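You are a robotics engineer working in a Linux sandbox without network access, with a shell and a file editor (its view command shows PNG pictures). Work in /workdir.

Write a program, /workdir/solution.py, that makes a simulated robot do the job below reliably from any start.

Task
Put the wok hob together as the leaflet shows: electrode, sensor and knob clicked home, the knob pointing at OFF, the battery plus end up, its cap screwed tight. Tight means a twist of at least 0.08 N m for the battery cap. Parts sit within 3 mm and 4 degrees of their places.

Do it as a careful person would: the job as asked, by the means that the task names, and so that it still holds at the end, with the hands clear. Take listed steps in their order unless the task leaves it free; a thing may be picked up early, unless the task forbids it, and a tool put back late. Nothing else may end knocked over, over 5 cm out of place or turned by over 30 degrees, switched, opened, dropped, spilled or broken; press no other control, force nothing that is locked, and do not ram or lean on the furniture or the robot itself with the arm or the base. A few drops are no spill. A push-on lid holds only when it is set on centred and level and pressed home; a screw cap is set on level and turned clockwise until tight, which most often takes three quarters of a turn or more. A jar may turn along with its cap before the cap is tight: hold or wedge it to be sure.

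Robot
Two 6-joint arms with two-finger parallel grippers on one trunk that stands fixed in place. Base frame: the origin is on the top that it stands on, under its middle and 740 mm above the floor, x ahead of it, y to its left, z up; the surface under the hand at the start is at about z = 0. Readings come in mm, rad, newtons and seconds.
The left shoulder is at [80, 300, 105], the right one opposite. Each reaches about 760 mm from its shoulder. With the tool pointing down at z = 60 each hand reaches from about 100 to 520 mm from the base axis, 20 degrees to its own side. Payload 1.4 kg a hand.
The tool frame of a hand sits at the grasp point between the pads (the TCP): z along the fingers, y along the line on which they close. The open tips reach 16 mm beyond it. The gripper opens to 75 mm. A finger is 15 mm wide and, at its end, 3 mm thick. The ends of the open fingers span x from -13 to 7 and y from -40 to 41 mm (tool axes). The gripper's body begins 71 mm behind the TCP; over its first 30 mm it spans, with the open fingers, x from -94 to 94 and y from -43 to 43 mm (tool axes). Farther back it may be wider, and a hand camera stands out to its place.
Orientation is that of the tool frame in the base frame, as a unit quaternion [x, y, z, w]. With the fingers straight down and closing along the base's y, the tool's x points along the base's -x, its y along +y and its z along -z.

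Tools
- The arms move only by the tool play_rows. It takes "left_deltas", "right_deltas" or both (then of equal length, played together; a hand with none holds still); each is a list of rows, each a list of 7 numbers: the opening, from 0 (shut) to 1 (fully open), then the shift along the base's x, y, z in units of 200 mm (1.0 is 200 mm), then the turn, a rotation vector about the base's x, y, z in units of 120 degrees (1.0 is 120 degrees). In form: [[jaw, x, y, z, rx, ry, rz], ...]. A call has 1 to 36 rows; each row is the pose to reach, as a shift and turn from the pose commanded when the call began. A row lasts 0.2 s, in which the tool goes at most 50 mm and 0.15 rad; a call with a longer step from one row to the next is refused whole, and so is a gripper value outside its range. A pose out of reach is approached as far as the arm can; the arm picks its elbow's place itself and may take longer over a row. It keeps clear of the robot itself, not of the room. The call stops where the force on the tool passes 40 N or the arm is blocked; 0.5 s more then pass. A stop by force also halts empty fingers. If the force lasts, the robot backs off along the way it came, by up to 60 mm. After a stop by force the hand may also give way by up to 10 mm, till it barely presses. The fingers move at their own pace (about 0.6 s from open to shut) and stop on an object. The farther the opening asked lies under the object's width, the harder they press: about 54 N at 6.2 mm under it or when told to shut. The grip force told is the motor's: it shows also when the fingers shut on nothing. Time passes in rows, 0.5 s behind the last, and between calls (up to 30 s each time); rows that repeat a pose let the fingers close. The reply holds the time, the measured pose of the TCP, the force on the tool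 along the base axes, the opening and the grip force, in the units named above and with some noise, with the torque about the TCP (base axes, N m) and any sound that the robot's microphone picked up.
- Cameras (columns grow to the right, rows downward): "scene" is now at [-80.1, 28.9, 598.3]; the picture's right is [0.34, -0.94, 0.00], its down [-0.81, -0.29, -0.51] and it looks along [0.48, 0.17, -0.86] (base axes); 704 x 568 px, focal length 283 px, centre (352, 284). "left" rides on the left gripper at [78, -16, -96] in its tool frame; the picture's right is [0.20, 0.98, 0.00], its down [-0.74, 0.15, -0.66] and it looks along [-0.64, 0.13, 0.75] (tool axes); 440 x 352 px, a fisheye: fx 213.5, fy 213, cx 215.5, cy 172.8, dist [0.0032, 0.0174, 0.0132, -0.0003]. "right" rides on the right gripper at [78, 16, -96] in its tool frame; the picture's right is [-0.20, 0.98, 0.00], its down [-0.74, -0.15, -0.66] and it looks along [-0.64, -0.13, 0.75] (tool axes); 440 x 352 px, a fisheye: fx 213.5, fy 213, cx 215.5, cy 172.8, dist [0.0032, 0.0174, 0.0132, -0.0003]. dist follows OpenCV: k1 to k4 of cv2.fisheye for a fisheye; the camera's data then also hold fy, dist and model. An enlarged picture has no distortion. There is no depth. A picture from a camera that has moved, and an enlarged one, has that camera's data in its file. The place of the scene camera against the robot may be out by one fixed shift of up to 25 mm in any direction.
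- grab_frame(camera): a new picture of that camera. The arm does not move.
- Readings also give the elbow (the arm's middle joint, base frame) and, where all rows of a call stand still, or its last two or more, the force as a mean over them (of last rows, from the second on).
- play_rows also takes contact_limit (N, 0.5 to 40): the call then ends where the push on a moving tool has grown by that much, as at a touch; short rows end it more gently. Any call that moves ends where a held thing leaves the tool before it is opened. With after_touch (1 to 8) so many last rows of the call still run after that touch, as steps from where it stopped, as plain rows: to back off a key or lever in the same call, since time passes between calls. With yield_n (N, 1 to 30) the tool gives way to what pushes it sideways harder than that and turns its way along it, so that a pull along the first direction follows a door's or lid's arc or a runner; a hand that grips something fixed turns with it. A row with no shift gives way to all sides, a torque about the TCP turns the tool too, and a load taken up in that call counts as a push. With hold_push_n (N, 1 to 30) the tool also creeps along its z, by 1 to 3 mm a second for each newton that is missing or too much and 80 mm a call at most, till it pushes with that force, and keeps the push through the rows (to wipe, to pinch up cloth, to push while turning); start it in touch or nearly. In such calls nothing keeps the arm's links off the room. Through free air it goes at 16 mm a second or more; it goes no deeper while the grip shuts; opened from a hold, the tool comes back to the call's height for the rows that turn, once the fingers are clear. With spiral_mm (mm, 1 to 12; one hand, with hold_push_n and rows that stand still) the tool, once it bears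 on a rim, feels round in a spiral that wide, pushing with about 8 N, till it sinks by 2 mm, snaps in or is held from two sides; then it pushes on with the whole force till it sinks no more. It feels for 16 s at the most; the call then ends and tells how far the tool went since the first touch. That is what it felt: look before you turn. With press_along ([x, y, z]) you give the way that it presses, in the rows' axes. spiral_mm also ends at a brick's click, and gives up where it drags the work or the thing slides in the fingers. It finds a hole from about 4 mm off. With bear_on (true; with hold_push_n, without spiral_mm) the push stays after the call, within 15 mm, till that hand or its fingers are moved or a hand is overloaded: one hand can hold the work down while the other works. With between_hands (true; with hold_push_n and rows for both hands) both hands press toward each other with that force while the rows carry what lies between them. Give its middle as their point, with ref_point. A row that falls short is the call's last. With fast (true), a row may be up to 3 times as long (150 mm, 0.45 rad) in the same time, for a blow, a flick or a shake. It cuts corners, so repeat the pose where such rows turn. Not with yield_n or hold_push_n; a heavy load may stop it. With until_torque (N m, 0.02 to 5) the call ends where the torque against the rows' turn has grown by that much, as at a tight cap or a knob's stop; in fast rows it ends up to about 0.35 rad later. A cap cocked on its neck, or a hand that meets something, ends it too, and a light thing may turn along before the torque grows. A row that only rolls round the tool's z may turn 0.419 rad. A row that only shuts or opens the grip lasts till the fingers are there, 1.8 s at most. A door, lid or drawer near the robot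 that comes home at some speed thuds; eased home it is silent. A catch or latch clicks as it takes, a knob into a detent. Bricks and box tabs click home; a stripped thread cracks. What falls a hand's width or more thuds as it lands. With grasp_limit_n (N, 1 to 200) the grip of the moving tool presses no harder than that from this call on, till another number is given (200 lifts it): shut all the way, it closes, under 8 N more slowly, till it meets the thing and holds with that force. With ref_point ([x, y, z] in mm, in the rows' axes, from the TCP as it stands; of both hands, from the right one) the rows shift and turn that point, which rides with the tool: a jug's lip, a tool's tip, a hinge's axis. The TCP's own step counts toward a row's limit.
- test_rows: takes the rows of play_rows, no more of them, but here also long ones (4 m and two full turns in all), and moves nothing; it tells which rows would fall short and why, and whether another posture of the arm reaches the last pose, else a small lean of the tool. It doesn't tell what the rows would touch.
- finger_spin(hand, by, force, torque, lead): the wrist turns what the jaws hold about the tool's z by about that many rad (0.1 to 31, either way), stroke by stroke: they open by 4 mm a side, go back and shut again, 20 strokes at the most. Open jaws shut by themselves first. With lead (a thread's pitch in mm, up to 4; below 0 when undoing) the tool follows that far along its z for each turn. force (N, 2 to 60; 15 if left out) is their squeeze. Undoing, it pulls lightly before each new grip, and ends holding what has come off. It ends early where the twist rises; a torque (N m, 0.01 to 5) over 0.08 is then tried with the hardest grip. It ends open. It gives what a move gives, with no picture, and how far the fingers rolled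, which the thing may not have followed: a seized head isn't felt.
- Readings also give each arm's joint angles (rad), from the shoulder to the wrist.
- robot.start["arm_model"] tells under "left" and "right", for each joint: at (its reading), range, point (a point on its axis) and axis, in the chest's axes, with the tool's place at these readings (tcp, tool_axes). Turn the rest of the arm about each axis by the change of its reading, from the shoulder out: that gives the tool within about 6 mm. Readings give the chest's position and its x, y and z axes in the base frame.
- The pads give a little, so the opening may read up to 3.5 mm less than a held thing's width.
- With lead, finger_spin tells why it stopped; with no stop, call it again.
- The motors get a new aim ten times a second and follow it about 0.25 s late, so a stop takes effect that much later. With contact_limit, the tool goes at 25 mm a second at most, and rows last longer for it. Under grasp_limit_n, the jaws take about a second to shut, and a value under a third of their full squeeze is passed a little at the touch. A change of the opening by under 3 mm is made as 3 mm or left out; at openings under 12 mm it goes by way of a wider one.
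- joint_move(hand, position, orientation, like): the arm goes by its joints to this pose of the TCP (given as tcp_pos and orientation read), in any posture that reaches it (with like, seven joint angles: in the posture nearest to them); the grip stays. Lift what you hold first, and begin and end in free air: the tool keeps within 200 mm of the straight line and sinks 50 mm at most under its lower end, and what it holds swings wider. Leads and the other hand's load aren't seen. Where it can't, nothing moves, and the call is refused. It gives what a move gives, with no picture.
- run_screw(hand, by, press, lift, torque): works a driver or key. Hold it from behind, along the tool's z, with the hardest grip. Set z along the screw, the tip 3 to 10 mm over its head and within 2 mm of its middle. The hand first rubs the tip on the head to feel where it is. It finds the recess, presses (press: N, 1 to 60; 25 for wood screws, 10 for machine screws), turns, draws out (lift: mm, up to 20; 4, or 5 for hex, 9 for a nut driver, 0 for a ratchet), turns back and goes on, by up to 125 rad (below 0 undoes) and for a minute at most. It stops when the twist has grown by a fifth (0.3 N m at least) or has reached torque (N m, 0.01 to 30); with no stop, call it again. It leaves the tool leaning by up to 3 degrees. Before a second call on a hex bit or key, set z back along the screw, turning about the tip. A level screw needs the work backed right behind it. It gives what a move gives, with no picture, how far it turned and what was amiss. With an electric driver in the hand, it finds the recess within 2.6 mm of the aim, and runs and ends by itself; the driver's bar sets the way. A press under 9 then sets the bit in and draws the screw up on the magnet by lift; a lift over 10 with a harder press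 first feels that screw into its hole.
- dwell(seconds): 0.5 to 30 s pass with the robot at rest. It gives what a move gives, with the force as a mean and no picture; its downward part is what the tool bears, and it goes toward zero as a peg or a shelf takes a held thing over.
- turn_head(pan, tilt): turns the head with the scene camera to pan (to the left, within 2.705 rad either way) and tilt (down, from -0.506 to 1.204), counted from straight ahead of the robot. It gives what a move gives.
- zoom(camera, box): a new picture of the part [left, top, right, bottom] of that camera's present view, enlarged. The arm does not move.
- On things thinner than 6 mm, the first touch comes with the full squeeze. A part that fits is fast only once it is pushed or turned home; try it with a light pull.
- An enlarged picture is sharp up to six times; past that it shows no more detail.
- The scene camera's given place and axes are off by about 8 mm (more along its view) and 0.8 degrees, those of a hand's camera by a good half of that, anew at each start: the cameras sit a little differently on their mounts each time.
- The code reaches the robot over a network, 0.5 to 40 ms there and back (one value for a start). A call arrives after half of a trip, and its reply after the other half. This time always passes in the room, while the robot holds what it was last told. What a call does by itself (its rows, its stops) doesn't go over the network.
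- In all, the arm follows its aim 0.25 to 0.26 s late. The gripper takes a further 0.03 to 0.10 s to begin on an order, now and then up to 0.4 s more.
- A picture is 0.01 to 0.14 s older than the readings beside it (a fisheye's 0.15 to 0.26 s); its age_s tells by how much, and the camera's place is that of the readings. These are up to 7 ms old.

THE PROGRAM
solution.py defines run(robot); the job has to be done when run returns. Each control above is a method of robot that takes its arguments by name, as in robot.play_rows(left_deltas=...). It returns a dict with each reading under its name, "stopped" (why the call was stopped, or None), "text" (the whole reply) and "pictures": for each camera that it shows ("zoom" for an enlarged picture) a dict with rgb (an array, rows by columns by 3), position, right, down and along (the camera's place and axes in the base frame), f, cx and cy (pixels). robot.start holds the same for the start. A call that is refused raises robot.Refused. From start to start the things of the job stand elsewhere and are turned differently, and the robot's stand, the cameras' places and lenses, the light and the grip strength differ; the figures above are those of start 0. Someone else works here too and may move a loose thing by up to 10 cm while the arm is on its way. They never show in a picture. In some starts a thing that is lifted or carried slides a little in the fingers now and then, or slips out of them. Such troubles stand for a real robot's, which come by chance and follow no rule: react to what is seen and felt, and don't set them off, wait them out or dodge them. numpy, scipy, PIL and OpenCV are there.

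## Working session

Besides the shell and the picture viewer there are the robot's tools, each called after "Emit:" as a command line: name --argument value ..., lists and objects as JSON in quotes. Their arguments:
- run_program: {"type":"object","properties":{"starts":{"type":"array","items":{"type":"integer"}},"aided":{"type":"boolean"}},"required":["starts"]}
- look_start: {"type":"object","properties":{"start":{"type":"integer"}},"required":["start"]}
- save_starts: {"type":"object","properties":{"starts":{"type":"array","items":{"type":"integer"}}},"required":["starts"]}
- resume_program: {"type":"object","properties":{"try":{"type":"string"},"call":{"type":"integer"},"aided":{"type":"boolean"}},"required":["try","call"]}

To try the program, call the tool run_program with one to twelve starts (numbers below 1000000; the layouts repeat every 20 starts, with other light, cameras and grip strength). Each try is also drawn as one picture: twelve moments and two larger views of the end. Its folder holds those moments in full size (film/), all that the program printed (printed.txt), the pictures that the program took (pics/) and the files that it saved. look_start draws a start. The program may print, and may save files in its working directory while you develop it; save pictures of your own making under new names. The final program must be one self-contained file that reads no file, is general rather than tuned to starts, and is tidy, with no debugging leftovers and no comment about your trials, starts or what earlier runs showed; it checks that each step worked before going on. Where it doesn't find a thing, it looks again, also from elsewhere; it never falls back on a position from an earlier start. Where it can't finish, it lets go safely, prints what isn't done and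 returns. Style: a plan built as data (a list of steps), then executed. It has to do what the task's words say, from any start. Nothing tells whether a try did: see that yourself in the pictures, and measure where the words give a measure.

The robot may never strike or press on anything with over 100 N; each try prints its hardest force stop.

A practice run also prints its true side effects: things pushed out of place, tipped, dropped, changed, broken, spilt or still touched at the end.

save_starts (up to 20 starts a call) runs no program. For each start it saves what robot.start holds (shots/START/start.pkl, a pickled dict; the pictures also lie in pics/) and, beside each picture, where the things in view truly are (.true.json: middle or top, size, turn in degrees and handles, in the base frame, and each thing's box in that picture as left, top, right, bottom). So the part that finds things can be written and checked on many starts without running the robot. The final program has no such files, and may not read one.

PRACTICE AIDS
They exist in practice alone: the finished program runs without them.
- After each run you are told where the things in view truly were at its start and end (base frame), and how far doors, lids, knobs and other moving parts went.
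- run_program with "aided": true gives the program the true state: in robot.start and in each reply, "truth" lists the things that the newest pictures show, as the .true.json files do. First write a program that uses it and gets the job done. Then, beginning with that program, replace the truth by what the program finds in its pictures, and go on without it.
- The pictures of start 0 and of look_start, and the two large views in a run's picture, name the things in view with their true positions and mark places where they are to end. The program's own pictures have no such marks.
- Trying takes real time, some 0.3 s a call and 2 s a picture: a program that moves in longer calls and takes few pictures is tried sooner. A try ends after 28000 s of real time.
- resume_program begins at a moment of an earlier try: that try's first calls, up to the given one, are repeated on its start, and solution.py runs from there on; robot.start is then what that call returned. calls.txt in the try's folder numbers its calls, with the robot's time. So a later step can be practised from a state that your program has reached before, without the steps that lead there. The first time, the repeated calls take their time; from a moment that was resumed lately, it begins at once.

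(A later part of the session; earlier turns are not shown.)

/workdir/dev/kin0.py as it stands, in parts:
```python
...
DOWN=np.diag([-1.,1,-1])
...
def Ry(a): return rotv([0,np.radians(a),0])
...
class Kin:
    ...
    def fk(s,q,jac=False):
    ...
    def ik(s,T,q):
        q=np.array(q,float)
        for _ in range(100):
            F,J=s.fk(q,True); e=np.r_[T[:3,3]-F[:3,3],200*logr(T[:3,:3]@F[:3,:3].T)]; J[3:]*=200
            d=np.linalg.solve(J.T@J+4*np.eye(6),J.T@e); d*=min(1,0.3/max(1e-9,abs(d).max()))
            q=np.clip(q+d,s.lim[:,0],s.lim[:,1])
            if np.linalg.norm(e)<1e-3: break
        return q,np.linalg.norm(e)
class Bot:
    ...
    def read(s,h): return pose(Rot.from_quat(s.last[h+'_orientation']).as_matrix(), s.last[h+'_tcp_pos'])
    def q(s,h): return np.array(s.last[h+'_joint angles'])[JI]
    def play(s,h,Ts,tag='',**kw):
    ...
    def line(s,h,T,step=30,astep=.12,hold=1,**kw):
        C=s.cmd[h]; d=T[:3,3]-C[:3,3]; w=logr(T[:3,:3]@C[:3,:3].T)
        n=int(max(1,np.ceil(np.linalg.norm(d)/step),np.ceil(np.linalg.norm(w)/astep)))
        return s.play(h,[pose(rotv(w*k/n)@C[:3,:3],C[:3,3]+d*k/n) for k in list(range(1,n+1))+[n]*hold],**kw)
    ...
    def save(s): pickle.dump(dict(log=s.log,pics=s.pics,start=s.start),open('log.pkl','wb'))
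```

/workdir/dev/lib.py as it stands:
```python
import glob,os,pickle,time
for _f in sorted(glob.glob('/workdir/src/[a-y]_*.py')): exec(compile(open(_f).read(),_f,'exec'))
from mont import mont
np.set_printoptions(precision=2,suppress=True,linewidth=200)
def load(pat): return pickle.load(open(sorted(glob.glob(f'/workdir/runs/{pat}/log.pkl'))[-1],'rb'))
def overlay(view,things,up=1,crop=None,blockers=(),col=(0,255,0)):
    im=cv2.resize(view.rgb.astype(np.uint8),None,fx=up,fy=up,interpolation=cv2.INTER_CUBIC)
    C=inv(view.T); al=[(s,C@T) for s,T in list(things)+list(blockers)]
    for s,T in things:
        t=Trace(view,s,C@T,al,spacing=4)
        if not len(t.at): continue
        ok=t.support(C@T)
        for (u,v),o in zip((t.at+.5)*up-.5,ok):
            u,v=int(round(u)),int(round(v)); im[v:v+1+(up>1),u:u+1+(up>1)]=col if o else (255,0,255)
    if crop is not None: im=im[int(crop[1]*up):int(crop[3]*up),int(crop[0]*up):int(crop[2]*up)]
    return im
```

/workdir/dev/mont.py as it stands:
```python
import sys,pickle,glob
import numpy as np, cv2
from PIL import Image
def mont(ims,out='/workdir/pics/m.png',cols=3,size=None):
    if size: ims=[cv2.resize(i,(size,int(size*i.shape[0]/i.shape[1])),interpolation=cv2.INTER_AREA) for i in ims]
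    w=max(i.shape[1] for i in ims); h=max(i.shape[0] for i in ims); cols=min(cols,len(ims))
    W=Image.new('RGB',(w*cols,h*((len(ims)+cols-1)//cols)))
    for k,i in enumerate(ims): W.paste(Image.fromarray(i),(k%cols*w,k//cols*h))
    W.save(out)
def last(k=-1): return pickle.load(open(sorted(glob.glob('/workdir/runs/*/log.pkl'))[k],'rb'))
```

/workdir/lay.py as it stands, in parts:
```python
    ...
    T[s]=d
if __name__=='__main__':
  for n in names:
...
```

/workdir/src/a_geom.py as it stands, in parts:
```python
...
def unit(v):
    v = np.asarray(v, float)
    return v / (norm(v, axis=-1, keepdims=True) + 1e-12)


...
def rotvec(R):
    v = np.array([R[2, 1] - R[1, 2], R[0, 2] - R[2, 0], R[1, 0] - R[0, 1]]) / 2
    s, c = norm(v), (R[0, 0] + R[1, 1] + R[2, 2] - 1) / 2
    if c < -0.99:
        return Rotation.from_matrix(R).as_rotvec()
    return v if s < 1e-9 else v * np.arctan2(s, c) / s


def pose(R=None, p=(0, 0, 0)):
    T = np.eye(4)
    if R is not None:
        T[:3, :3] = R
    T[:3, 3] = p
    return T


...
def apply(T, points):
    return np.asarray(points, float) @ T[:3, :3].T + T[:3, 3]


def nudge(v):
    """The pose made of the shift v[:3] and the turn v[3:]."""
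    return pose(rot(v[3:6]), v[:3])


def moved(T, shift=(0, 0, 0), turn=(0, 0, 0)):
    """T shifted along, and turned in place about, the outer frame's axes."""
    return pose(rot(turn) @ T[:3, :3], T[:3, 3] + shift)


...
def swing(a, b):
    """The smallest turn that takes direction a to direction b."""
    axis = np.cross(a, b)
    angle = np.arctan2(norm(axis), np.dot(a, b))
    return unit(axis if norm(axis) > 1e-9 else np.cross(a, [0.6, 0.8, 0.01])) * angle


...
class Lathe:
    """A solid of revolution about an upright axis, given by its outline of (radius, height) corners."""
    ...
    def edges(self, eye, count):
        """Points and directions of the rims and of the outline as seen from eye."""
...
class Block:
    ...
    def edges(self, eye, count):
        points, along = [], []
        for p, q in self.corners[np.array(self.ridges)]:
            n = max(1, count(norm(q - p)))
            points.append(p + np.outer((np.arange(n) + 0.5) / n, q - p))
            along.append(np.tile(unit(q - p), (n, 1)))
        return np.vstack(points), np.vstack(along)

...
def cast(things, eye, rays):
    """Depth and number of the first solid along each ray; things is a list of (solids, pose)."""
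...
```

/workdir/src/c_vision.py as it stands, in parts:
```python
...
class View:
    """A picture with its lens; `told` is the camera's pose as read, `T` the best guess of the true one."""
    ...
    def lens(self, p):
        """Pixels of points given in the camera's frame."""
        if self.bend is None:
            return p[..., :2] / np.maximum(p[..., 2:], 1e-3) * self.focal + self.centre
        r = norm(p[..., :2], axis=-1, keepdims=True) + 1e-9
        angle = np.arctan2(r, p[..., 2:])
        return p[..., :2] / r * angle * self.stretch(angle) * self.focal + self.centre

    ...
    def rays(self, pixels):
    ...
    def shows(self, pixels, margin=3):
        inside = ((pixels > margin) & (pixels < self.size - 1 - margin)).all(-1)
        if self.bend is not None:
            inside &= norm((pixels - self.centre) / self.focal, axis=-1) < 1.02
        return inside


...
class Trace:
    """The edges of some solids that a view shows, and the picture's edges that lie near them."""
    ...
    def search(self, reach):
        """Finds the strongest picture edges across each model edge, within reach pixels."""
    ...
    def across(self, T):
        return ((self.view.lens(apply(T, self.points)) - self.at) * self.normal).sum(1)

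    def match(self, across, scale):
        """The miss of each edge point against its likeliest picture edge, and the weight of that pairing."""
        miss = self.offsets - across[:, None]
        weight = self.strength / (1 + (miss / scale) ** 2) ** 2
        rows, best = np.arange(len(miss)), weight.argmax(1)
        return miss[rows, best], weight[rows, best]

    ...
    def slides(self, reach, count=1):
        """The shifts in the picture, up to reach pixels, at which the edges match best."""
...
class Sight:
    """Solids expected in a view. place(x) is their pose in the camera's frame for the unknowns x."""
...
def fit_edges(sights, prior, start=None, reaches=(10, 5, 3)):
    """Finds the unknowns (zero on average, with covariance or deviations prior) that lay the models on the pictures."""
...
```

```bash
cd /workdir/dev; cat > hobfit.py <<'EOF'
from lib import *
G=dict(hx=138,zb=25,px=32,py=0,pr=83,pr2=80,pz1=72,pz2=75,br=23,bi=15.3,bz=92,bf=76,ex=-8,ey=44,er=8,ei=3.8,ez=84,sx=-8,sy=-44,sr=8,si=4.5,sz=84,kx=-101,ky=-75,kr=4,kz=94,nx=-101,ny=75,nr=10.5,ni=7.6,nz=82,wx=155,wy=400,wz=12)
def hob(g):
    g=type('G',(),g)
    tube=lambda i,o,z0,z1,at:Lathe([(i,z0-5),(o,z0-5),(o,z1),(i,z1)],'m',at)
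    return [box((-g.hx,g.hx),(-125,125),(g.zb,70),'case'),
      Lathe([(0,70),(g.pr,70),(g.pr,g.pz1),(g.pr2,g.pz2),(0,g.pz2)],'m',(g.px,g.py)),
      tube(g.bi,g.br,g.pz2,g.bz,(g.px,g.py)),tube(g.ei,g.er,g.pz2,g.ez,(g.ex,g.ey)),tube(g.si,g.sr,g.pz2,g.sz,(g.sx,g.sy)),
      tube(0,g.kr,70,g.kz,(g.kx,g.ky)),tube(g.ni,g.nr,70,g.nz,(g.nx,g.ny)),box((-g.wx,g.wx),(-g.wy,g.wy),(g.wz-12,g.wz),'wood')]
def locate(v,S,reach=9*DEG):
    best=None; T0=v.T
    for roll in (0,-3,3):
        T1=T0@nudge([0,0,0,0,0,roll*DEG]); tr=Trace(v,S,inv(T1))
        if len(tr.at)<30: return None
        m=tr.at.mean(0)
        for s in tr.slides(reach*v.focal[0],1):
            v.T=T1; T2=moved(T1,turn=swing(v.rays(m+s),v.rays(m)))
            f=fit_edges([Sight(v,S,lambda x:inv(T2@nudge(x)))],[15]*3+[3*DEG]*3,reaches=(16,8,4,3))
            if best is None or f.share>best[0].share: best=f,T2@nudge(f.x)
    v.T=best[1]; return best[0]
def shapefit(views,make,g,keys,sig=2.,iters=(6,4,3,3),post=None):
    for reach in iters:
        S=make(g); A=np.eye(len(keys))/sig**2; b=np.zeros(len(keys)); 
        Sd=[make({**g,k:g[k]+1e-3}) for k in keys]; back=[]
        for v in views:
            C=inv(v.T); eye=v.T[:3,3]; rec=[]
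            def pts(S,first):
                it=iter(rec); out=[]
                for s in S:
                    st=4*max(norm(s.centre-eye),60)/v.focal[0]
                    def cnt(l):
                        if first: rec.append(int(min(l/st,40+l/st/4,220)+.5)); return rec[-1]
                        return next(it)
                    out.append(s.edges(eye,cnt))
                return [np.vstack(a) for a in zip(*out)]
            P,Al=pts(S,True); p=apply(C,P)
            k=v.shows(v.lens(p))&(p[:,2]>15)&(cast([(S,C)]+getattr(v,'block',[]),np.zeros(3),unit(p))[0]>norm(p,axis=1)-.4)
            t=Trace.__new__(Trace); t.view=v; t.points=P[k]; t.along=Al[k]; t.lay(C); t.search(reach)
            Jp=np.stack([t.across(inv(v.T@nudge(s))) for s in 1e-5*np.eye(6)],1)/1e-5
            Jg=np.stack([((v.lens(apply(C,pts(s,False)[0][k]))-t.at)*t.normal).sum(1)/1e-3 for s in Sd],1)
            m,w=t.match(np.zeros(len(t.at)),max(.8,reach*.3))
            d=inv(getattr(v,'T0',v.T))@v.T; d=np.r_[d[:3,3],rotvec(d[:3,:3])]; W=np.diag(np.array(getattr(v,'sig',[10]*3+[.05]*3))**-2.)
            App=Jp.T@(Jp*w[:,None])+W; Apg=Jp.T@(Jg*w[:,None]); bp=Jp.T@(w*m)-W@d; Ai=np.linalg.inv(App)
            A+=Jg.T@(Jg*w[:,None])-Apg.T@Ai@Apg; b+=Jg.T@(w*m)-Apg.T@Ai@bp; back.append((v,Ai,Apg,bp))
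        dg=np.linalg.solve(A,b)
        for v,Ai,Apg,bp in back: v.T=v.T@nudge(Ai@(bp-Apg@dg))
        g={**g,**{k:g[k]+d for k,d in zip(keys,dg)}}
    sd=np.sqrt(np.diag(np.linalg.inv(A)))
    print(', '.join(f'{k}={g[k]:.2f}({s:.2f})' for k,s in zip(keys,sd)))
    return g
if __name__=='__main__':
    S=hob(G); V=[]
    for run,y0 in (('004_start2',80),('004_start10',30)):
        L=load(run)
        for p in L['pics']:
            if p['tag']=='fish': continue
            v=View(p,p['cam']); v.told=v.T=pose(p=(-372,-y0,0))@v.T; v.run=run; v.state=p['state']; v.y0=y0
            t=time.time(); f=locate(v,S)
            if f: v.fit=f; V.append(v)
    good=[v for v in V if v.fit.share>.35]
    g=shapefit(good,hob,G,list(G),iters=(8,6,5,4,3,3,3))
    S=hob(g)
    for v in V:
        v.T=v.told; v.fit=locate(v,S)
    g=shapefit([v for v in V if v.fit.share>.5],hob,g,list(G),iters=(4,3,3,3))
    for v in V[:50]: d=gap(v.told,v.T); print(v.camera,round(v.fit.share,2),v.fit.counts,d[:3].round(1),(d[3:]/DEG).round(1))
    pickle.dump((g,[dict(cam=v.camera,run=v.run,state=v.state,y0=v.y0,T=v.T,told=v.told,share=v.fit.share,cov=v.fit.spread) for v in V]),open('hob.pkl','wb'))
    mont([overlay(V[i],[(hob(g),np.eye(4))],up=1 if i==1 else 1.4) for i in (1,6,30,35,77,80)])
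EOF
time python3 hobfit.py
```

```text
hx=137.86(0.04), zb=24.44(0.06), px=34.98(0.04), py=-0.02(0.02), pr=83.47(0.02), pr2=80.09(0.02), pz1=72.03(0.05), pz2=76.02(0.03), br=22.57(0.02), bi=15.42(0.02), bz=89.64(0.04), bf=76.00(2.00), ex=-7.10(0.08), ey=43.96(0.06), er=7.31(0.05), ei=4.16(0.06), ez=83.94(0.07), sx=-7.34(0.07), sy=-44.38(0.05), sr=7.33(0.04), si=4.77(0.05), sz=84.17(0.07), kx=-99.88(0.06), ky=-74.97(0.06), kr=3.84(0.03), kz=91.88(0.12), nx=-99.91(0.05), ny=75.05(0.04), nr=10.58(0.02), ni=8.05(0.04), nz=81.03(0.06), wx=155.06(0.05), wy=397.14(0.20), wz=11.78(0.09)
hx=137.83(0.04), zb=24.30(0.06), px=35.35(0.04), py=-0.09(0.02), pr=83.60(0.02), pr2=80.11(0.02), pz1=71.53(0.06), pz2=75.91(0.03), br=22.62(0.02), bi=15.46(0.02), bz=89.27(0.03), bf=76.00(2.00), ex=-7.01(0.07), ey=43.96(0.06), er=6.82(0.05), ei=4.62(0.06), ez=83.98(0.07), sx=-7.51(0.07), sy=-44.47(0.05), sr=6.98(0.04), si=5.14(0.05), sz=84.18(0.06), kx=-99.85(0.05), ky=-75.04(0.05), kr=3.92(0.02), kz=90.99(0.08), nx=-99.82(0.05), ny=75.00(0.04), nr=10.65(0.02), ni=8.02(0.03), nz=80.62(0.05), wx=154.77(0.05), wy=398.57(0.20), wz=10.51(0.09)
scene 0.92 [475] [ 13.7   9.9 -25.4] [ 0.3 -0.5 -0.3]
scene 0.86 [734] [ 15.1   9.9 -23.8] [ 0.3 -0.3 -0.3]
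scene 0.92 [642] [ 14.6   9.7 -24.5] [ 0.3 -0.3 -0.3]
scene 0.89 [313] [ 12.6  10.7 -24.9] [ 0.3 -0.5 -0.4]
scene 0.72 [222] [ 13.7   5.1 -13.7] [ 1.1  0.2 -0.5]
left 0.82 [582] [ 1.1  7.3 -6.1] [-0.3  0.6 -0.9]
left 0.86 [575] [ 4.9  5.7 -7.5] [ 0.1  0.6 -0.9]
left 0.89 [476] [-4.   1.7 -7.1] [-0.1  0.7 -1.1]
left 0.85 [413] [-3.6  0.5 -6.4] [-0.2  0.4 -1.1]
left 0.87 [430] [-3.7  4.8 -6.5] [ 0.1  0.8 -1. ]
left 0.86 [369] [-4.4  2.5 -8.3] [ 0.4  0.7 -1. ]
left 0.85 [519] [ 0.5  7.3 -9.1] [ 0.6  0.6 -0.9]
left 0.77 [358] [ 3.2 12.3 -4.6] [ 1.8  1.3 -0.9]
left 0.73 [379] [ 4.5 12.  -3.1] [ 1.7  1.2 -1.3]
left 0.71 [376] [ 6.  13.5 -1.1] [ 2.1  1.4 -1.9]
left 0.8 [326] [ 7.3 11.7  0.9] [ 2.5  1.1 -1.2]
left 0.79 [422] [10.6  7.3 -0.3] [ 2.2  0.7 -1. ]
left 0.77 [312] [8.4 8.  1.7] [ 1.6  1.7 -0.9]
left 0.82 [341] [ 5.3 12.3 -0.7] [ 2.3  1.1 -1.1]
left 0.75 [354] [ 8.7  0.5 -3.1] [ 1.4  0.5 -1.2]
left 0.81 [371] [10.9 -0.8 -3. ] [ 1.4  1.3 -1.5]
left 0.8 [423] [ 7.9 -2.4 -3.3] [ 1.7  0.7 -0.9]
left 0.82 [398] [ 8.2 -4.2 -3.8] [ 2.1  0.7 -1. ]
left 0.78 [346] [ 8.9  1.  -1.3] [ 2.   0.5 -1.1]
left 0.83 [452] [ 7.9 -0.4 -2.3] [ 1.   0.6 -0.9]
left 0.83 [489] [-2.8 -2.8 -6.2] [ 0.1  0.3 -0.8]
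left 0.86 [342] [10.4  4.5 -3.1] [ 1.4  0.9 -1. ]
right 0.78 [520] [11.3 -3.  -8.1] [-4.   1.8 -3.5]
right 0.79 [399] [13.4 -3.7 -7. ] [-3.4  1.  -2.9]
right 0.75 [253] [15.7 -5.8 -8.6] [-3.1  0.8 -3. ]
right 0.33 [342] [ 7.1 -3.9  1.1] [-3.4  2.9 -1.4]
right 0.79 [310] [18.1 -8.7 -8.3] [-3.4  0.6 -2.9]
right 0.49 [351] [  7.3  -0.5 -15. ] [-4.4 -0.5 -4.4]
right 0.77 [372] [17.2 -7.4 -6.7] [-3.6 -0.6 -2. ]
right 0.79 [449] [ 3.7 -3.1 -6.5] [-5.2  0.2 -3.2]
right 0.78 [464] [-3.8  0.4 -6.3] [-5.2  5.5 -2.2]
right 0.41 [399] [ 1.4 -2.1 -6.9] [-7.   2.9 -1.3]
right 0.76 [435] [ 4.3  3.2 -4.5] [-4.9  5.  -2.7]
right 0.72 [434] [13.7  2.1 -6. ] [-3.8  5.4 -2.6]
right 0.4 [370] [ 8.3 11.2 -2.2] [-4.   5.3 -3.3]
right 0.49 [359] [ 6.1  5.3 -7.7] [-2.4  4.5 -3.1]
right 0.81 [386] [ 16.1   3.7 -13.4] [-4.4  4.2 -3.1]
right 0.49 [441] [  8.6 -31.9 -12.9] [ 4.8  3.5 -3. ]
right 0.37 [267] [  2.5 -19.1   4. ] [ 1.3  0.9 -2.3]
right 0.5 [425] [ 14.   16.3 -12. ] [-6.5  4.2  0.6]
right 0.83 [461] [ 18.    2.9 -16.3] [-2.6  5.2 -2.9]
right 0.41 [362] [  2.6  -9.3 -10.4] [ 1.9  3.7 -4.2]
right 0.84 [552] [ 3.4  0.4 -4.8] [-4.3  5.  -3.4]
right 0.67 [390] [-2.  -1.4 -5.8] [-4.5  3.6 -2.5]
scene 0.93 [498] [ -3.5  -6.4 -12.7] [-0.3 -0.2  0. ]
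real	1m27.732s
user	1m28.524s
sys	0m1.415s
```

View /workdir/pics/m.png

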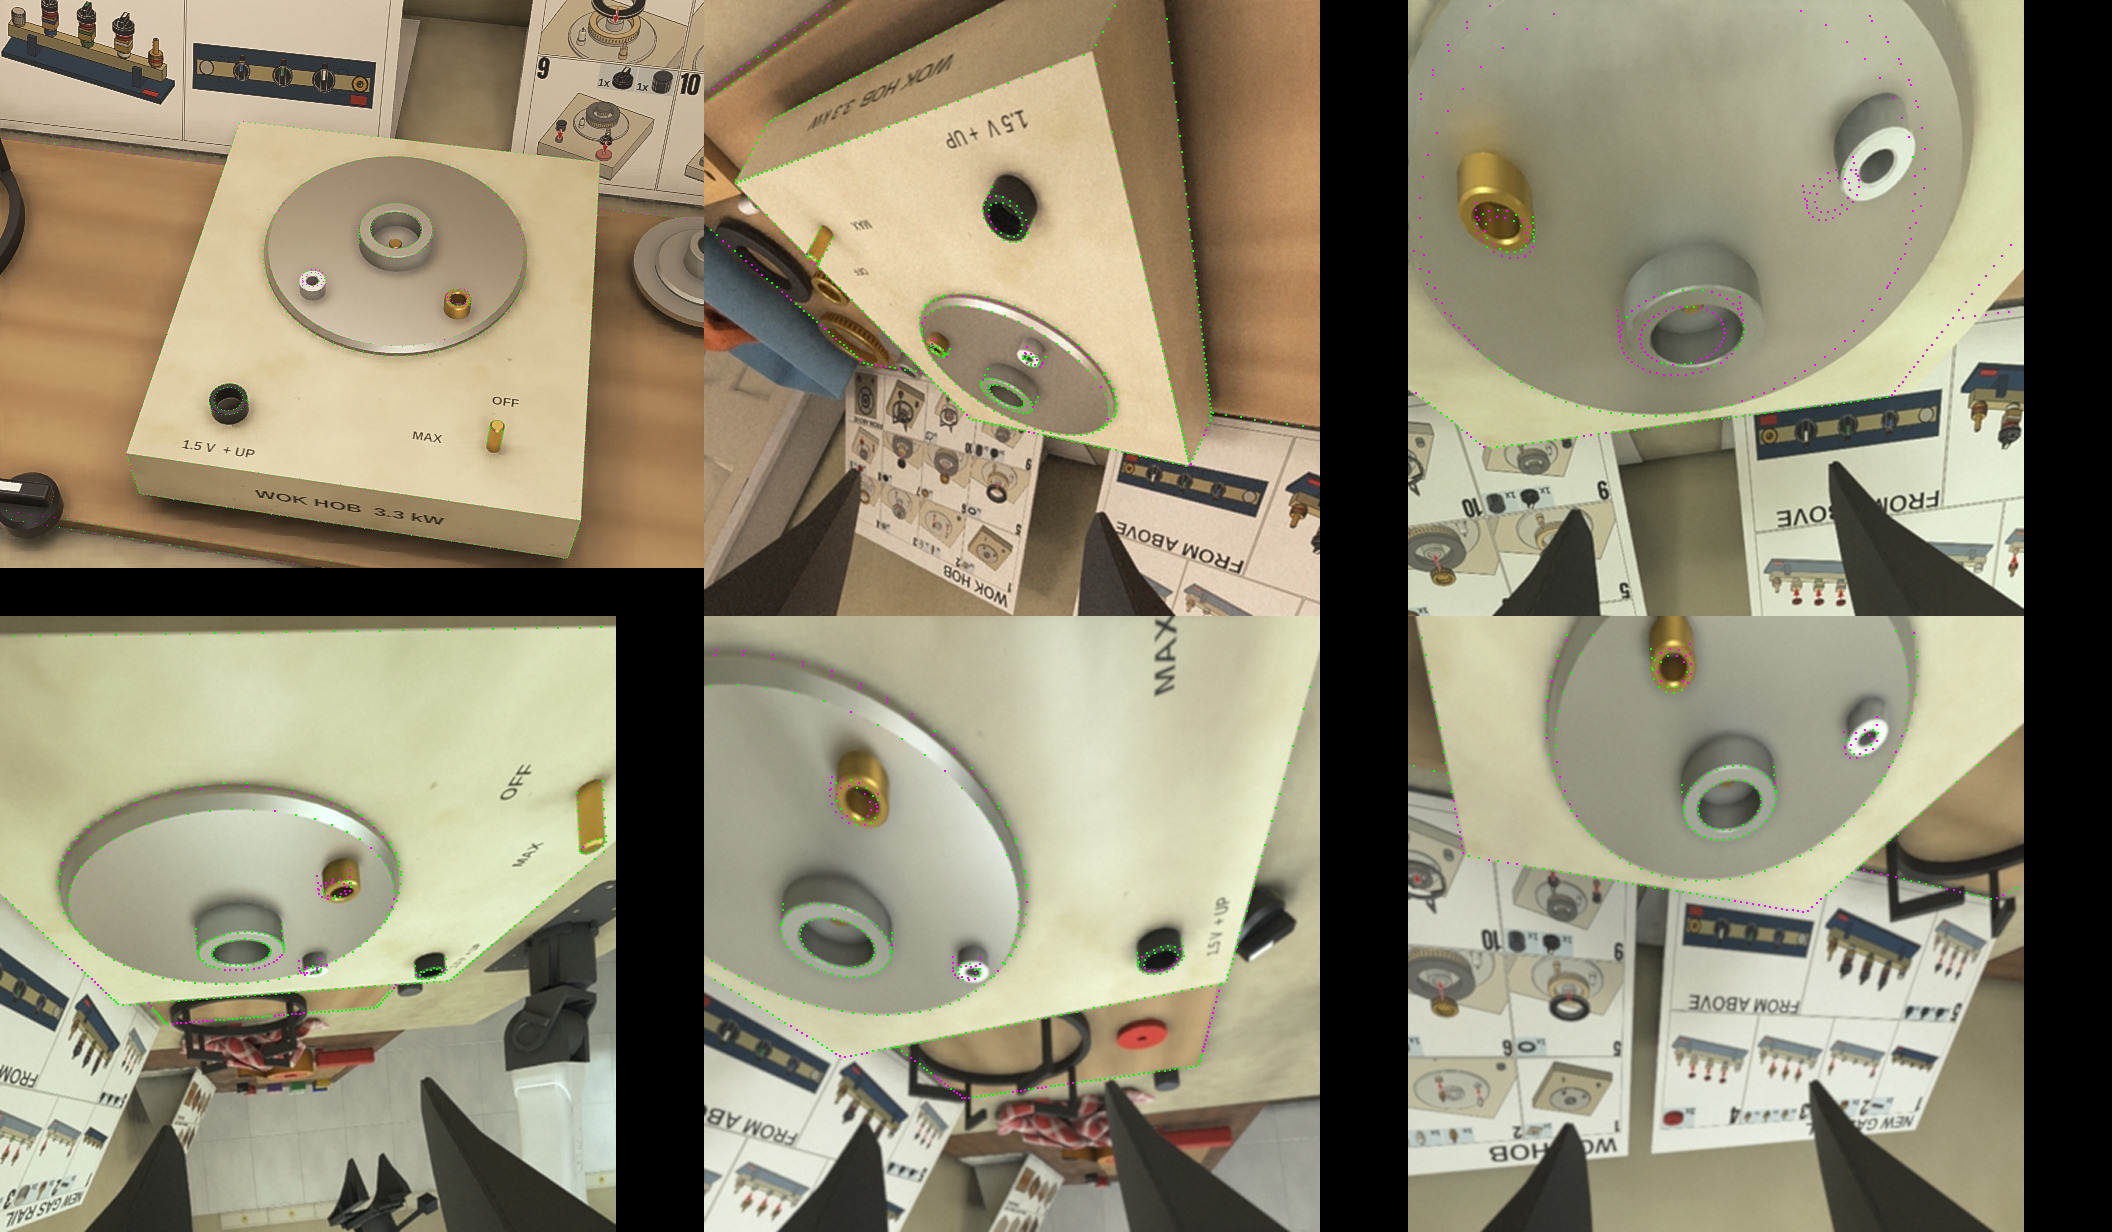

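```bash
cd /workdir/dev; python3 - <<'EOF'
import re
s=open('hobfit.py').read()
s=re.sub(r"G=dict\(.*","G=dict(hx=138,zb=26,px=35,py=0,pr=83.5,pr2=80,pz1=74,pz2=78,br=23,bi=15.4,bz=92,bf=78,ex=-8.8,ey=43.8,er=7.5,ei=3.6,ez=88,sx=-8.8,sy=-43.8,sr=7.7,si=4.5,sz=88,kx=-100,ky=-75,kr=4,kz=94,nx=-100,ny=75,nr=10.6,ni=8,nz=83,wx=155,wy=400,wz=12)",s)
s=s.replace('70','72').replace('z0-5','z0').replace("for v in V[:50]: d","print([round(v.fit.share,2) for v in V])\n    for v in V[:0]: d").replace("(1,6,30,35,77,80)","(30,35,77)").replace("share>.5","share>.65")
open('hobfit.py','w').write(s)
EOF
python3 hobfit.py
cat > armfit.py <<'EOF'
from lib import *
import kin0
from scipy.optimize import least_squares
g,V=pickle.load(open('hob.pkl','rb'))
def grav(K,q):
    # torque proxy: masses at elbow, wrist, tool
    T,J=K.fk(q,True); A=J[3:].T; Tm=np.eye(4);P=[]
    for i in range(6):
        P.append(apply(Tm,K.pt[i])); R=rot(K.ax[i]*(q[i]-K.q0[i])); Tm=Tm@pose(R,K.pt[i]-R@K.pt[i])
    ms=[(1,1.47,(P[1]+P[2])/2),(2,.98,(P[2]+P[3])/2),(3,.47,(P[3]*.3+P[4]*.7)),(4,.4,P[5]),(5,.75,apply(T,[-35,0,-95]))]
    return np.array([sum(A[i]@np.cross((c-P[i])/1000,[0,0,-9.81*m]) for k,m,c in ms if k>=i) for i in range(6)])
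for run in ('004_start2','004_start10'):
  L=load(run)
  for h in ('left','right'):
    K=kin0.Kin(L['start'],h); vs=[v for v in V if v['run']==run and v['cam']==h and v['share']>.7]
    for v in vs:
        v['q']=np.array(v['state'][h+'_joint angles'])[kin0.JI]; v['F']=K.fk(v['q']); v['g']=grav(K,v['q']); W=pose(p=(372,v['y0'],0))
        v['C']=inv(v['F'])@W@v['told']; v['M']=W@v['T']; v['L']=np.linalg.cholesky(np.linalg.inv(v['cov']+np.diag([.5]*3+[.15*DEG]*3)**2))
    def res(x,use,raw=False):
        x=x*use; out=[]
        for v in vs:
            T=nudge(x[0:6])@K.fk(v['q']+x[6:12]+x[12:18]*v['g']+x[24:30]*np.tanh(v['g']/.05)+x[30:36]*(v['q']-K.q0))@nudge(x[18:24])@v['C']
            d=inv(v['M'])@T; d=np.r_[d[:3,3],rotvec(d[:3,:3])]; out.append(d if raw else v['L'].T@d)
        return np.array(out) if raw else np.r_[np.ravel(out),x/np.array([5]*3+[.02]*3+[.05]*6+[.03]*6+[8]*3+[.08]*3+[.02]*12)]
    for name,u in dict(tool=[0,0,0,1,0,0],off=[0,1,0,1,0,0],offg=[0,1,1,1,0,0],offgb=[1,1,1,1,0,0],back=[1,1,1,1,1,0],gain=[1,1,1,1,0,1]).items():
        use=np.repeat(u,6); r=least_squares(res,np.zeros(36),args=(use,),x_scale='jac',max_nfev=12,loss='soft_l1'); e=res(r.x,use,True)
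        print(run,h,len(vs),name,e[:,:3].std(0),e[:,3:].std(0)/DEG)
        if name=='offgb': x=r.x; print('   base',x[:3],x[3:6]/DEG,'off',x[6:12]/DEG,'sag',x[12:18]/DEG,'tool',x[18:21],x[21:24]/DEG)
        if name=='back': print('   back',r.x[24:30]/DEG,'sag',r.x[12:18]/DEG)
        if name=='gain': print('   gain',r.x[30:]*100)
EOF
python3 armfit.py
```

```text
hx=137.89(0.03), zb=26.23(0.06), px=35.37(0.04), py=-0.10(0.02), pr=83.59(0.02), pr2=80.11(0.02), pz1=72.34(0.04), pz2=77.86(0.03), br=22.86(0.02), bi=15.45(0.02), bz=91.25(0.03), bf=78.00(2.00), ex=-10.79(0.05), ey=43.97(0.03), er=7.89(0.02), ei=3.55(0.03), ez=87.42(0.04), sx=-10.48(0.05), sy=-44.06(0.04), sr=7.68(0.02), si=4.74(0.03), sz=87.49(0.05), kx=-99.88(0.05), ky=-75.08(0.04), kr=3.94(0.02), kz=92.92(0.08), nx=-99.83(0.04), ny=74.99(0.03), nr=10.63(0.02), ni=8.05(0.03), nz=82.48(0.05), wx=154.58(0.04), wy=399.78(0.18), wz=11.54(0.07)
hx=137.92(0.03), zb=26.23(0.06), px=35.31(0.04), py=-0.11(0.02), pr=83.51(0.02), pr2=80.10(0.02), pz1=72.20(0.04), pz2=77.93(0.03), br=22.88(0.02), bi=15.45(0.02), bz=91.29(0.03), bf=78.00(2.00), ex=-10.83(0.05), ey=43.97(0.03), er=7.90(0.02), ei=3.55(0.03), ez=87.44(0.04), sx=-10.76(0.04), sy=-44.10(0.03), sr=7.92(0.02), si=4.71(0.03), sz=87.31(0.04), kx=-99.92(0.05), ky=-75.08(0.04), kr=3.94(0.02), kz=92.90(0.08), nx=-99.86(0.04), ny=74.99(0.03), nr=10.64(0.02), ni=8.04(0.03), nz=82.46(0.05), wx=154.59(0.04), wy=399.88(0.18), wz=11.46(0.07)
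[0.91, 0.94, 0.93, 0.9, 0.71, 0.85, 0.92, 0.93, 0.91, 0.93, 0.93, 0.88, 0.86, 0.84, 0.79, 0.87, 0.87, 0.88, 0.92, 0.83, 0.89, 0.87, 0.9, 0.87, 0.87, 0.88, 0.85, 0.85, 0.84, 0.77, 0.3, 0.83, 0.47, 0.86, 0.83, 0.87, 0.33, 0.82, 0.81, 0.37, 0.92, 0.91, 0.9, 0.4, 0.87, 0.92, 0.41, 0.89, 0.79, 0.92, 0.95, 0.94, 0.87, 0.88, 0.9, 0.9, 0.94, 0.93, 0.88, 0.93, 0.91, 0.92, 0.89, 0.89, 0.8, 0.91, 0.93, 0.89, 0.91, 0.88, 0.9, 0.87, 0.85, 0.9, 0.92, 0.92, 0.87, 0.85, 0.79, 0.85, 0.86, 0.86, 0.84, 0.83, 0.89, 0.85, 0.9, 0.83, 0.86, 0.8, 0.86, 0.88, 0.87, 0.86, 0.85, 0.86, 0.81, 0.81]
004_start2 left 22 tool [2.86 2.6  1.64] [0.56 0.95 0.75]
004_start2 left 22 off [0.92 1.06 0.73] [0.22 0.18 0.17]
004_start2 left 22 offg [0.84 0.8  0.55] [0.23 0.19 0.16]
004_start2 left 22 offgb [0.37 0.28 0.41] [0.1  0.11 0.09]
   base [ 3.7   1.95 -1.82] [ 0.08 -0.42 -0.69] off [-0.77 -0.16  0.85  0.96 -0.42 -0.68] sag [ 0.    0.04 -0.06  0.32  0.42 -0.4 ] tool [0.66 5.7  0.91] [0.1  0.06 0.53]
004_start2 left 22 back [0.37 0.28 0.4 ] [0.1  0.11 0.09]
   back [ 0.   -0.02  0.11  0.12  0.11 -0.03] sag [ 0.    0.03 -0.06  0.32  0.06 -0.14]
004_start2 left 22 gain [0.36 0.29 0.36] [0.09 0.11 0.08]
   gain [-0.34 -0.17 -0.18  0.53 -0.07 -0.  ]
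004_start2 right 16 tool [7.38 3.13 8.07] [2.57 1.79 2.37]
004_start2 right 16 off [4.79 2.44 2.96] [0.46 0.47 0.44]
004_start2 right 16 offg [2.19 1.56 1.24] [0.51 0.54 0.39]
004_start2 right 16 offgb [0.53 1.12 2.  ] [0.3  0.18 0.2 ]
   base [10.78 -1.89 -6.62] [-0.09 -0.47  0.97] off [-0.38  0.67 -0.64  4.74  2.69  1.26] sag [ 0.    0.01 -0.07  0.52  0.35  0.2 ] tool [-5.29 -0.98  7.92] [-0.14  0.26  1.83]
004_start2 right 16 back [0.78 1.3  2.3 ] [0.31 0.41 0.21]
   back [ 0.    0.25  0.15  0.73  0.07 -0.15] sag [-0.   -0.01 -0.01  0.3  -0.3  -0.07]
004_start2 right 16 gain [0.76 1.31 2.03] [0.31 0.21 0.22]
   gain [-0.53 -1.   -0.22  1.22 -0.09  0.15]
004_start10 left 22 tool [3.5  3.8  2.02] [1.05 0.75 0.72]
004_start10 left 22 off [1.3  1.54 2.06] [0.43 0.24 0.33]
004_start10 left 22 offg [1.16 1.07 1.39] [0.39 0.22 0.3 ]
004_start10 left 22 offgb [0.28 0.21 0.31] [0.07 0.1  0.06]
   base [-1.36 -0.75 -0.8 ] [ 0.02 -1.01  0.25] off [ 0.52  0.11  0.68 -1.61  1.01  0.81] sag [0.   0.05 0.02 0.19 0.62 1.64] tool [ 0.87 -5.6  -1.67] [ 0.39  0.11 -0.86]
004_start10 left 22 back [0.28 0.21 0.29] [0.06 0.1  0.06]
   back [ 0.    0.02  0.12 -0.21  0.11  0.14] sag [-0.    0.05 -0.01  0.22  0.41 -0.04]
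004_start10 left 22 gain [0.28 0.21 0.28] [0.07 0.09 0.06]
   gain [-0.19 -0.37 -0.14 -0.06 -0.39 -0.13]
004_start10 right 22 tool [4.28 2.78 3.05] [0.73 0.95 0.67]
004_start10 right 22 off [1.78 2.34 2.27] [0.32 0.25 0.27]
004_start10 right 22 offg [1.51 1.6  1.69] [0.31 0.26 0.27]
004_start10 right 22 offgb [0.55 0.43 0.39] [0.07 0.12 0.07]
   base [-1.4  -1.6  -2.23] [-0.21 -1.04 -0.47] off [ 0.18  0.16  0.46 -1.99 -1.06  0.44] sag [-0.    0.04  0.02  0.18  0.17 -0.25] tool [-2.78  3.21  0.36] [-0.14 -0.15  0.37]
004_start10 right 22 back [0.54 0.44 0.39] [0.06 0.11 0.07]
   back [-0.    0.02  0.07 -0.25  0.14 -0.04] sag [-0.    0.04  0.01  0.2  -0.21  0.03]
004_start10 right 22 gain [0.47 0.36 0.35] [0.07 0.11 0.06]
   gain [-0.61 -0.08 -0.41  0.03 -0.1   0.14]
```

View /workdir/pics/m.png

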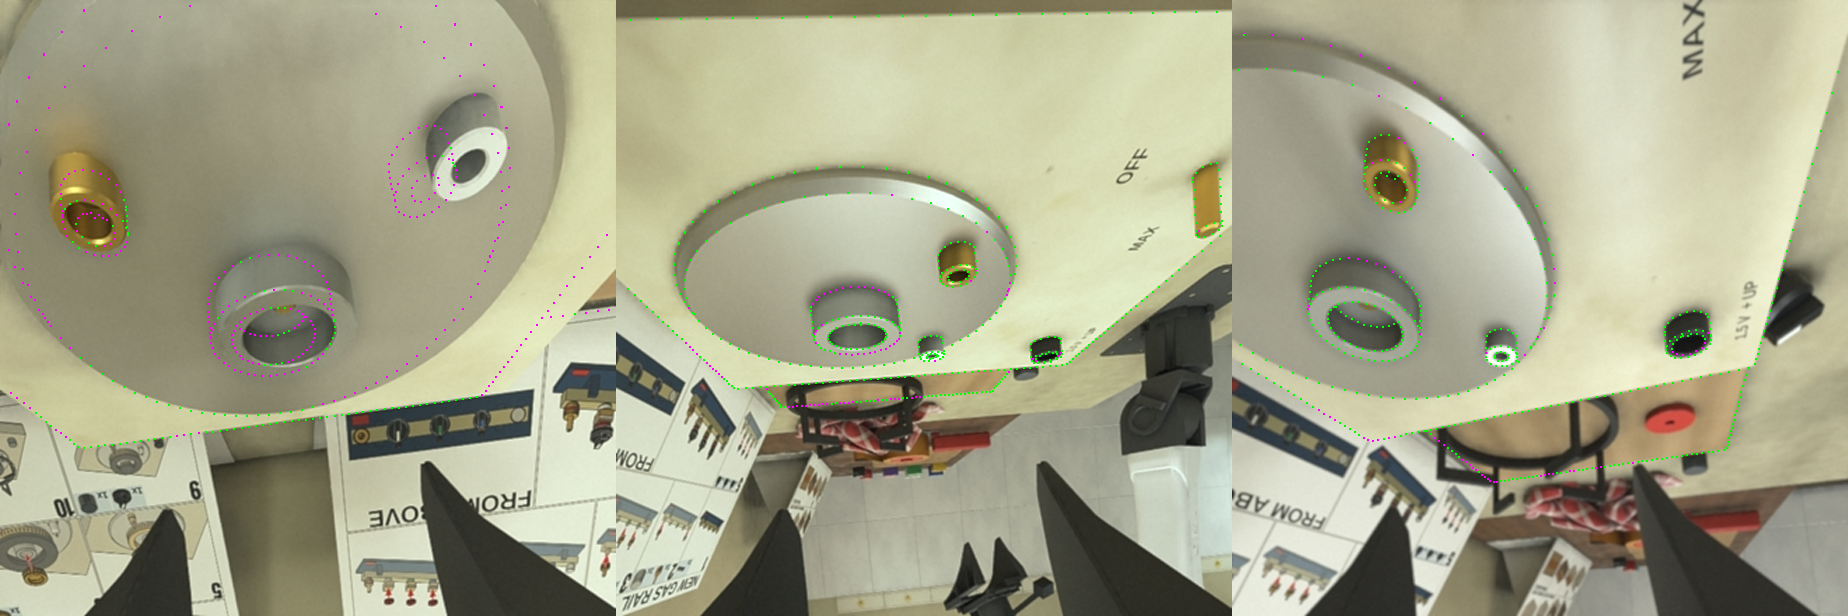

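```bash
cd /workdir/dev; cat > e3.py <<'EOF'
def run(robot):
    b=Bot(robot)
    try:
      for h,T in (('left',pose(Ry(-30)@DOWN,[380,300,260])),('right',pose(Ry(-45)@DOWN,[500,-300,200]))):
        b.line(h,T,hold=3); K=b.kin[h]
        q0,_=K.ik(b.cmd[h],b.q(h))
        for k in list(range(1,9))+list(range(7,-9,-1))+list(range(-7,9)):
            b.play(h,[K.fk(q0+.002*k)],tag='step')
        for k in range(3): b.play(h,[b.cmd[h]]*5,tag='wait')
        for a in (-.05,.05,-.02,.02):
            b.play(h,[K.fk(q0+a)],tag='big')
        for a in (1,-1):
            b.play(h,[K.fk(q0+a*x) for x in (-.02,.016,-.013,.01,-.008,.006,-.004,.002,0)],tag='dither')
    finally: b.save()
EOF
cat kin0.py e3.py > ../solution.py
cat > a3.py <<'EOF'
from lib import *
import kin0,sys
from scipy.optimize import least_squares
np.set_printoptions(precision=1)
def qfine(K,l,h):
    q=np.array(l[h+'_joint angles'])[kin0.JI]; F,J=K.fk(q,True)
    d=gap(F,pose(Rotation.from_quat(l[h+'_orientation']).as_matrix(),l[h+'_tcp_pos'])); W=np.array([.1]*3+[.0007]*3)**-2
    return q+np.linalg.solve(J.T@(J*W[:,None])+np.eye(6)/.0004**2,J.T@(W*d)),J
for n,run in enumerate(sorted(glob.glob('../runs/005*'))):
  L=load(run.split('/')[-1])
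  for h in ('left','right'):
    K=kin0.Kin(L['start'],h); E=[];TAU=[];q0=None
    for l in L['log']:
        if l['hand']!=h: continue
        q,J=qfine(K,l,h); qc,_=K.ik(l['cmd'],q)
        if q0 is None: q0=qc
        tau=J.T@np.r_[np.array(l[h+'_force'])/1000,l[h+'_ft_torque']]; E.append(q-qc);TAU.append(tau)
        if n==0 and h=='left': print(l['tag'],l['time'],round((qc-q0)[0]*1000),(q-q0)*1000,(tau*100).round().astype(int))
    E=np.array(E);TAU=np.array(TAU)
    print(run,h,'K',np.array([np.polyfit(E[:,i],TAU[:,i],1)[0] for i in range(6)]),'lo',E[35:41].mean(0)*1000,'hi',E[20:25].mean(0)*1000,'dith',E[-2:].ravel()*1000,L['start']['chest axes'])
EOF
```

```text
(no output)
```

Emit:
run_program --starts '[2,10]' --aided true

```text
start 2: the program crashed; ended at 37 s after 45 calls; force stops 0; side effects: none; picture: runs/005_start2/film.png
truly, at the start (base frame, mm): burner head middle [464.0, -125.0, 32.0], turned -90.0 degrees; flame ring middle [464.0, -258.0, 19.0], turned -90.0 degrees; ring cover middle [336.0, -258.0, 19.0], turned -90.0 degrees; inner flame crown middle [363.0, -160.0, 23.0], turned 21.0 degrees; inner flame cover middle [151.0, -257.0, 8.0], turned 7.0 degrees; wok stand middle [418.0, 444.0, 49.0], turned -180.0 degrees; knob collar middle [262.0, 340.0, 17.0], turned -90.0 degrees; hob battery middle [247.0, -285.0, 37.0], turned -90.0 degrees; spark electrode middle [279.0, -178.0, 18.0], turned -180.0 degrees; flame sensor middle [220.0, -196.0, 18.0], turned -175.0 degrees; hob knob middle [220.0, 270.0, 25.0], turned 2.0 degrees; battery cap middle [199.0, 384.0, 13.0], turned 165.0 degrees; orange t-shirt middle [368.0, -428.0, 36.0], its own corners (two of the hem, then the upper outer ends) [[372.0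, -507.0, 5.0], [364.0, -435.0, 5.0], [466.0, -379.0, 5.0], [291.0, -483.0, 5.0]], the middle of its top edge [391.0, -344.0, 9.0], 21% lying open; washing basket middle [377.0, -431.0, 40.0], turned 0.0 degrees; wok hob case middle [372.0, 80.0, 53.0], turned -90.0 degrees; gas rail leaflet middle [641.0, 315.0, 133.0], turned -90.0 degrees
truly, at the end (base frame, mm): burner head middle [464.0, -125.0, 32.0], turned -90.0 degrees; flame ring middle [464.0, -258.0, 19.0], turned -90.0 degrees; ring cover middle [336.0, -258.0, 19.0], turned -90.0 degrees; inner flame crown middle [363.0, -160.0, 23.0], turned 21.0 degrees; inner flame cover middle [151.0, -257.0, 8.0], turned 7.0 degrees; wok stand middle [418.0, 444.0, 49.0], turned -180.0 degrees; knob collar middle [262.0, 340.0, 17.0], turned -90.0 degrees; hob battery middle [247.0, -285.0, 37.0], turned -90.0 degrees; spark electrode middle [279.0, -178.0, 18.0], turned -180.0 degrees; flame sensor middle [220.0, -196.0, 18.0], turned -175.0 degrees; hob knob middle [220.0, 270.0, 25.0], turned 2.0 degrees; battery cap middle [199.0, 384.0, 13.0], turned 165.0 degrees; orange t-shirt middle [368.0, -428.0, 36.0], its own corners (two of the hem, then the upper outer ends) [[372.0, -507.0, 5.0], [364.0, -435.0, 5.0], [466.0, -379.0, 5.0], [291.0, -483.0, 5.0]], the middle of its top edge [391.0, -344.0, 9.0], 21% lying open; washing basket middle [377.0, -431.0, 40.0], turned 0.0 degrees; wok hob leaflet middle [645.0, -196.0, 133.0], turned -90.0 degrees; wok hob case middle [372.0, 80.0, 53.0], turned -90.0 degrees
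Traceback (most recent call last):
  File "solution.py", line 82, in run
    b.play(h,[K.fk(q0+a)],tag='big')
    ~~~~~~^^^^^^^^^^^^^^^^^^^^^^^^^^
  File "solution.py", line 50, in play
    s.last=s.r.play_rows(**{h+'_deltas':[[float(x) for x in r] for r in rows]},**kw)
           ~~~~~~~~~~~~~^^^^^^^^^^^^^^^^^^^^^^^^^^^^^^^^^^^^^^^^^^^^^^^^^^^^^^^^^^^^
Refused: row 1 steps farther than a row can; nothing moved

start 10: the program crashed; ended at 37 s after 45 calls; force stops 0; side effects: none; picture: runs/005_start10/film.png
truly, at the start (base frame, mm): burner head middle [464.0, -175.0, 32.0], turned -90.0 degrees; flame ring middle [464.0, -308.0, 19.0], turned -90.0 degrees; ring cover middle [321.0, -286.0, 19.0], turned -6.0 degrees; inner flame crown middle [204.0, -127.0, 12.0], turned -180.0 degrees; inner flame cover middle [167.0, -335.0, 8.0], turned -3.0 degrees; wok stand middle [420.0, 285.0, 49.0], turned -90.0 degrees; knob collar middle [280.0, 316.0, 17.0], turned -17.0 degrees; hob battery middle [247.0, -335.0, 37.0], turned -90.0 degrees; spark electrode middle [278.0, -159.0, 18.0], turned -116.0 degrees; flame sensor middle [183.0, -234.0, 7.0], turned -166.0 degrees; hob knob middle [204.0, 187.0, 20.0], turned -88.0 degrees; battery cap middle [252.0, 458.0, 13.0], turned -50.0 degrees; orange t-shirt middle [368.0, -478.0, 36.0], its own corners (two of the hem, then the upper outer ends) [[372.0, -557.0, 5.0], [364.0, -485.0, 5.0], [466.0, -429.0, 5.0], [291.0, -533.0, 5.0]], the middle of its top edge [391.0, -394.0, 9.0], 21% lying open; washing basket middle [377.0, -481.0, 40.0], turned 0.0 degrees; gas rail leaflet middle [641.0, 265.0, 133.0], turned -90.0 degrees; wok hob case middle [372.0, 30.0, 53.0], turned -90.0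 degrees
truly, at the end (base frame, mm): burner head middle [464.0, -175.0, 32.0], turned -90.0 degrees; flame ring middle [464.0, -308.0, 19.0], turned -90.0 degrees; ring cover middle [321.0, -286.0, 19.0], turned -6.0 degrees; inner flame crown middle [204.0, -127.0, 12.0], turned -180.0 degrees; inner flame cover middle [167.0, -335.0, 8.0], turned -3.0 degrees; wok stand middle [420.0, 285.0, 49.0], turned -90.0 degrees; knob collar middle [280.0, 316.0, 17.0], turned -17.0 degrees; hob battery middle [247.0, -335.0, 37.0], turned -90.0 degrees; spark electrode middle [278.0, -159.0, 18.0], turned -116.0 degrees; flame sensor middle [183.0, -234.0, 7.0], turned -166.0 degrees; hob knob middle [204.0, 187.0, 20.0], turned -88.0 degrees; battery cap middle [252.0, 458.0, 13.0], turned -50.0 degrees; orange t-shirt middle [368.0, -478.0, 36.0], its own corners (two of the hem, then the upper outer ends) [[372.0, -557.0, 5.0], [364.0, -485.0, 5.0], [466.0, -429.0, 5.0], [291.0, -533.0, 5.0]], the middle of its top edge [391.0, -394.0, 9.0], 21% lying open; washing basket middle [377.0, -481.0, 40.0], turned 0.0 degrees; wok hob leaflet middle [654.0, -181.0, 133.0], turned -90.0 degrees; gas rail leaflet middle [641.0, 265.0, 133.0], turned -90.0 degrees
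Traceback (most recent call last):
  File "solution.py", line 82, in run
    b.play(h,[K.fk(q0+a)],tag='big')
    ~~~~~~^^^^^^^^^^^^^^^^^^^^^^^^^^
  File "solution.py", line 50, in play
    s.last=s.r.play_rows(**{h+'_deltas':[[float(x) for x in r] for r in rows]},**kw)
           ~~~~~~~~~~~~~^^^^^^^^^^^^^^^^^^^^^^^^^^^^^^^^^^^^^^^^^^^^^^^^^^^^^^^^^^^^
Refused: row 1 steps farther than a row can; nothing moved
```

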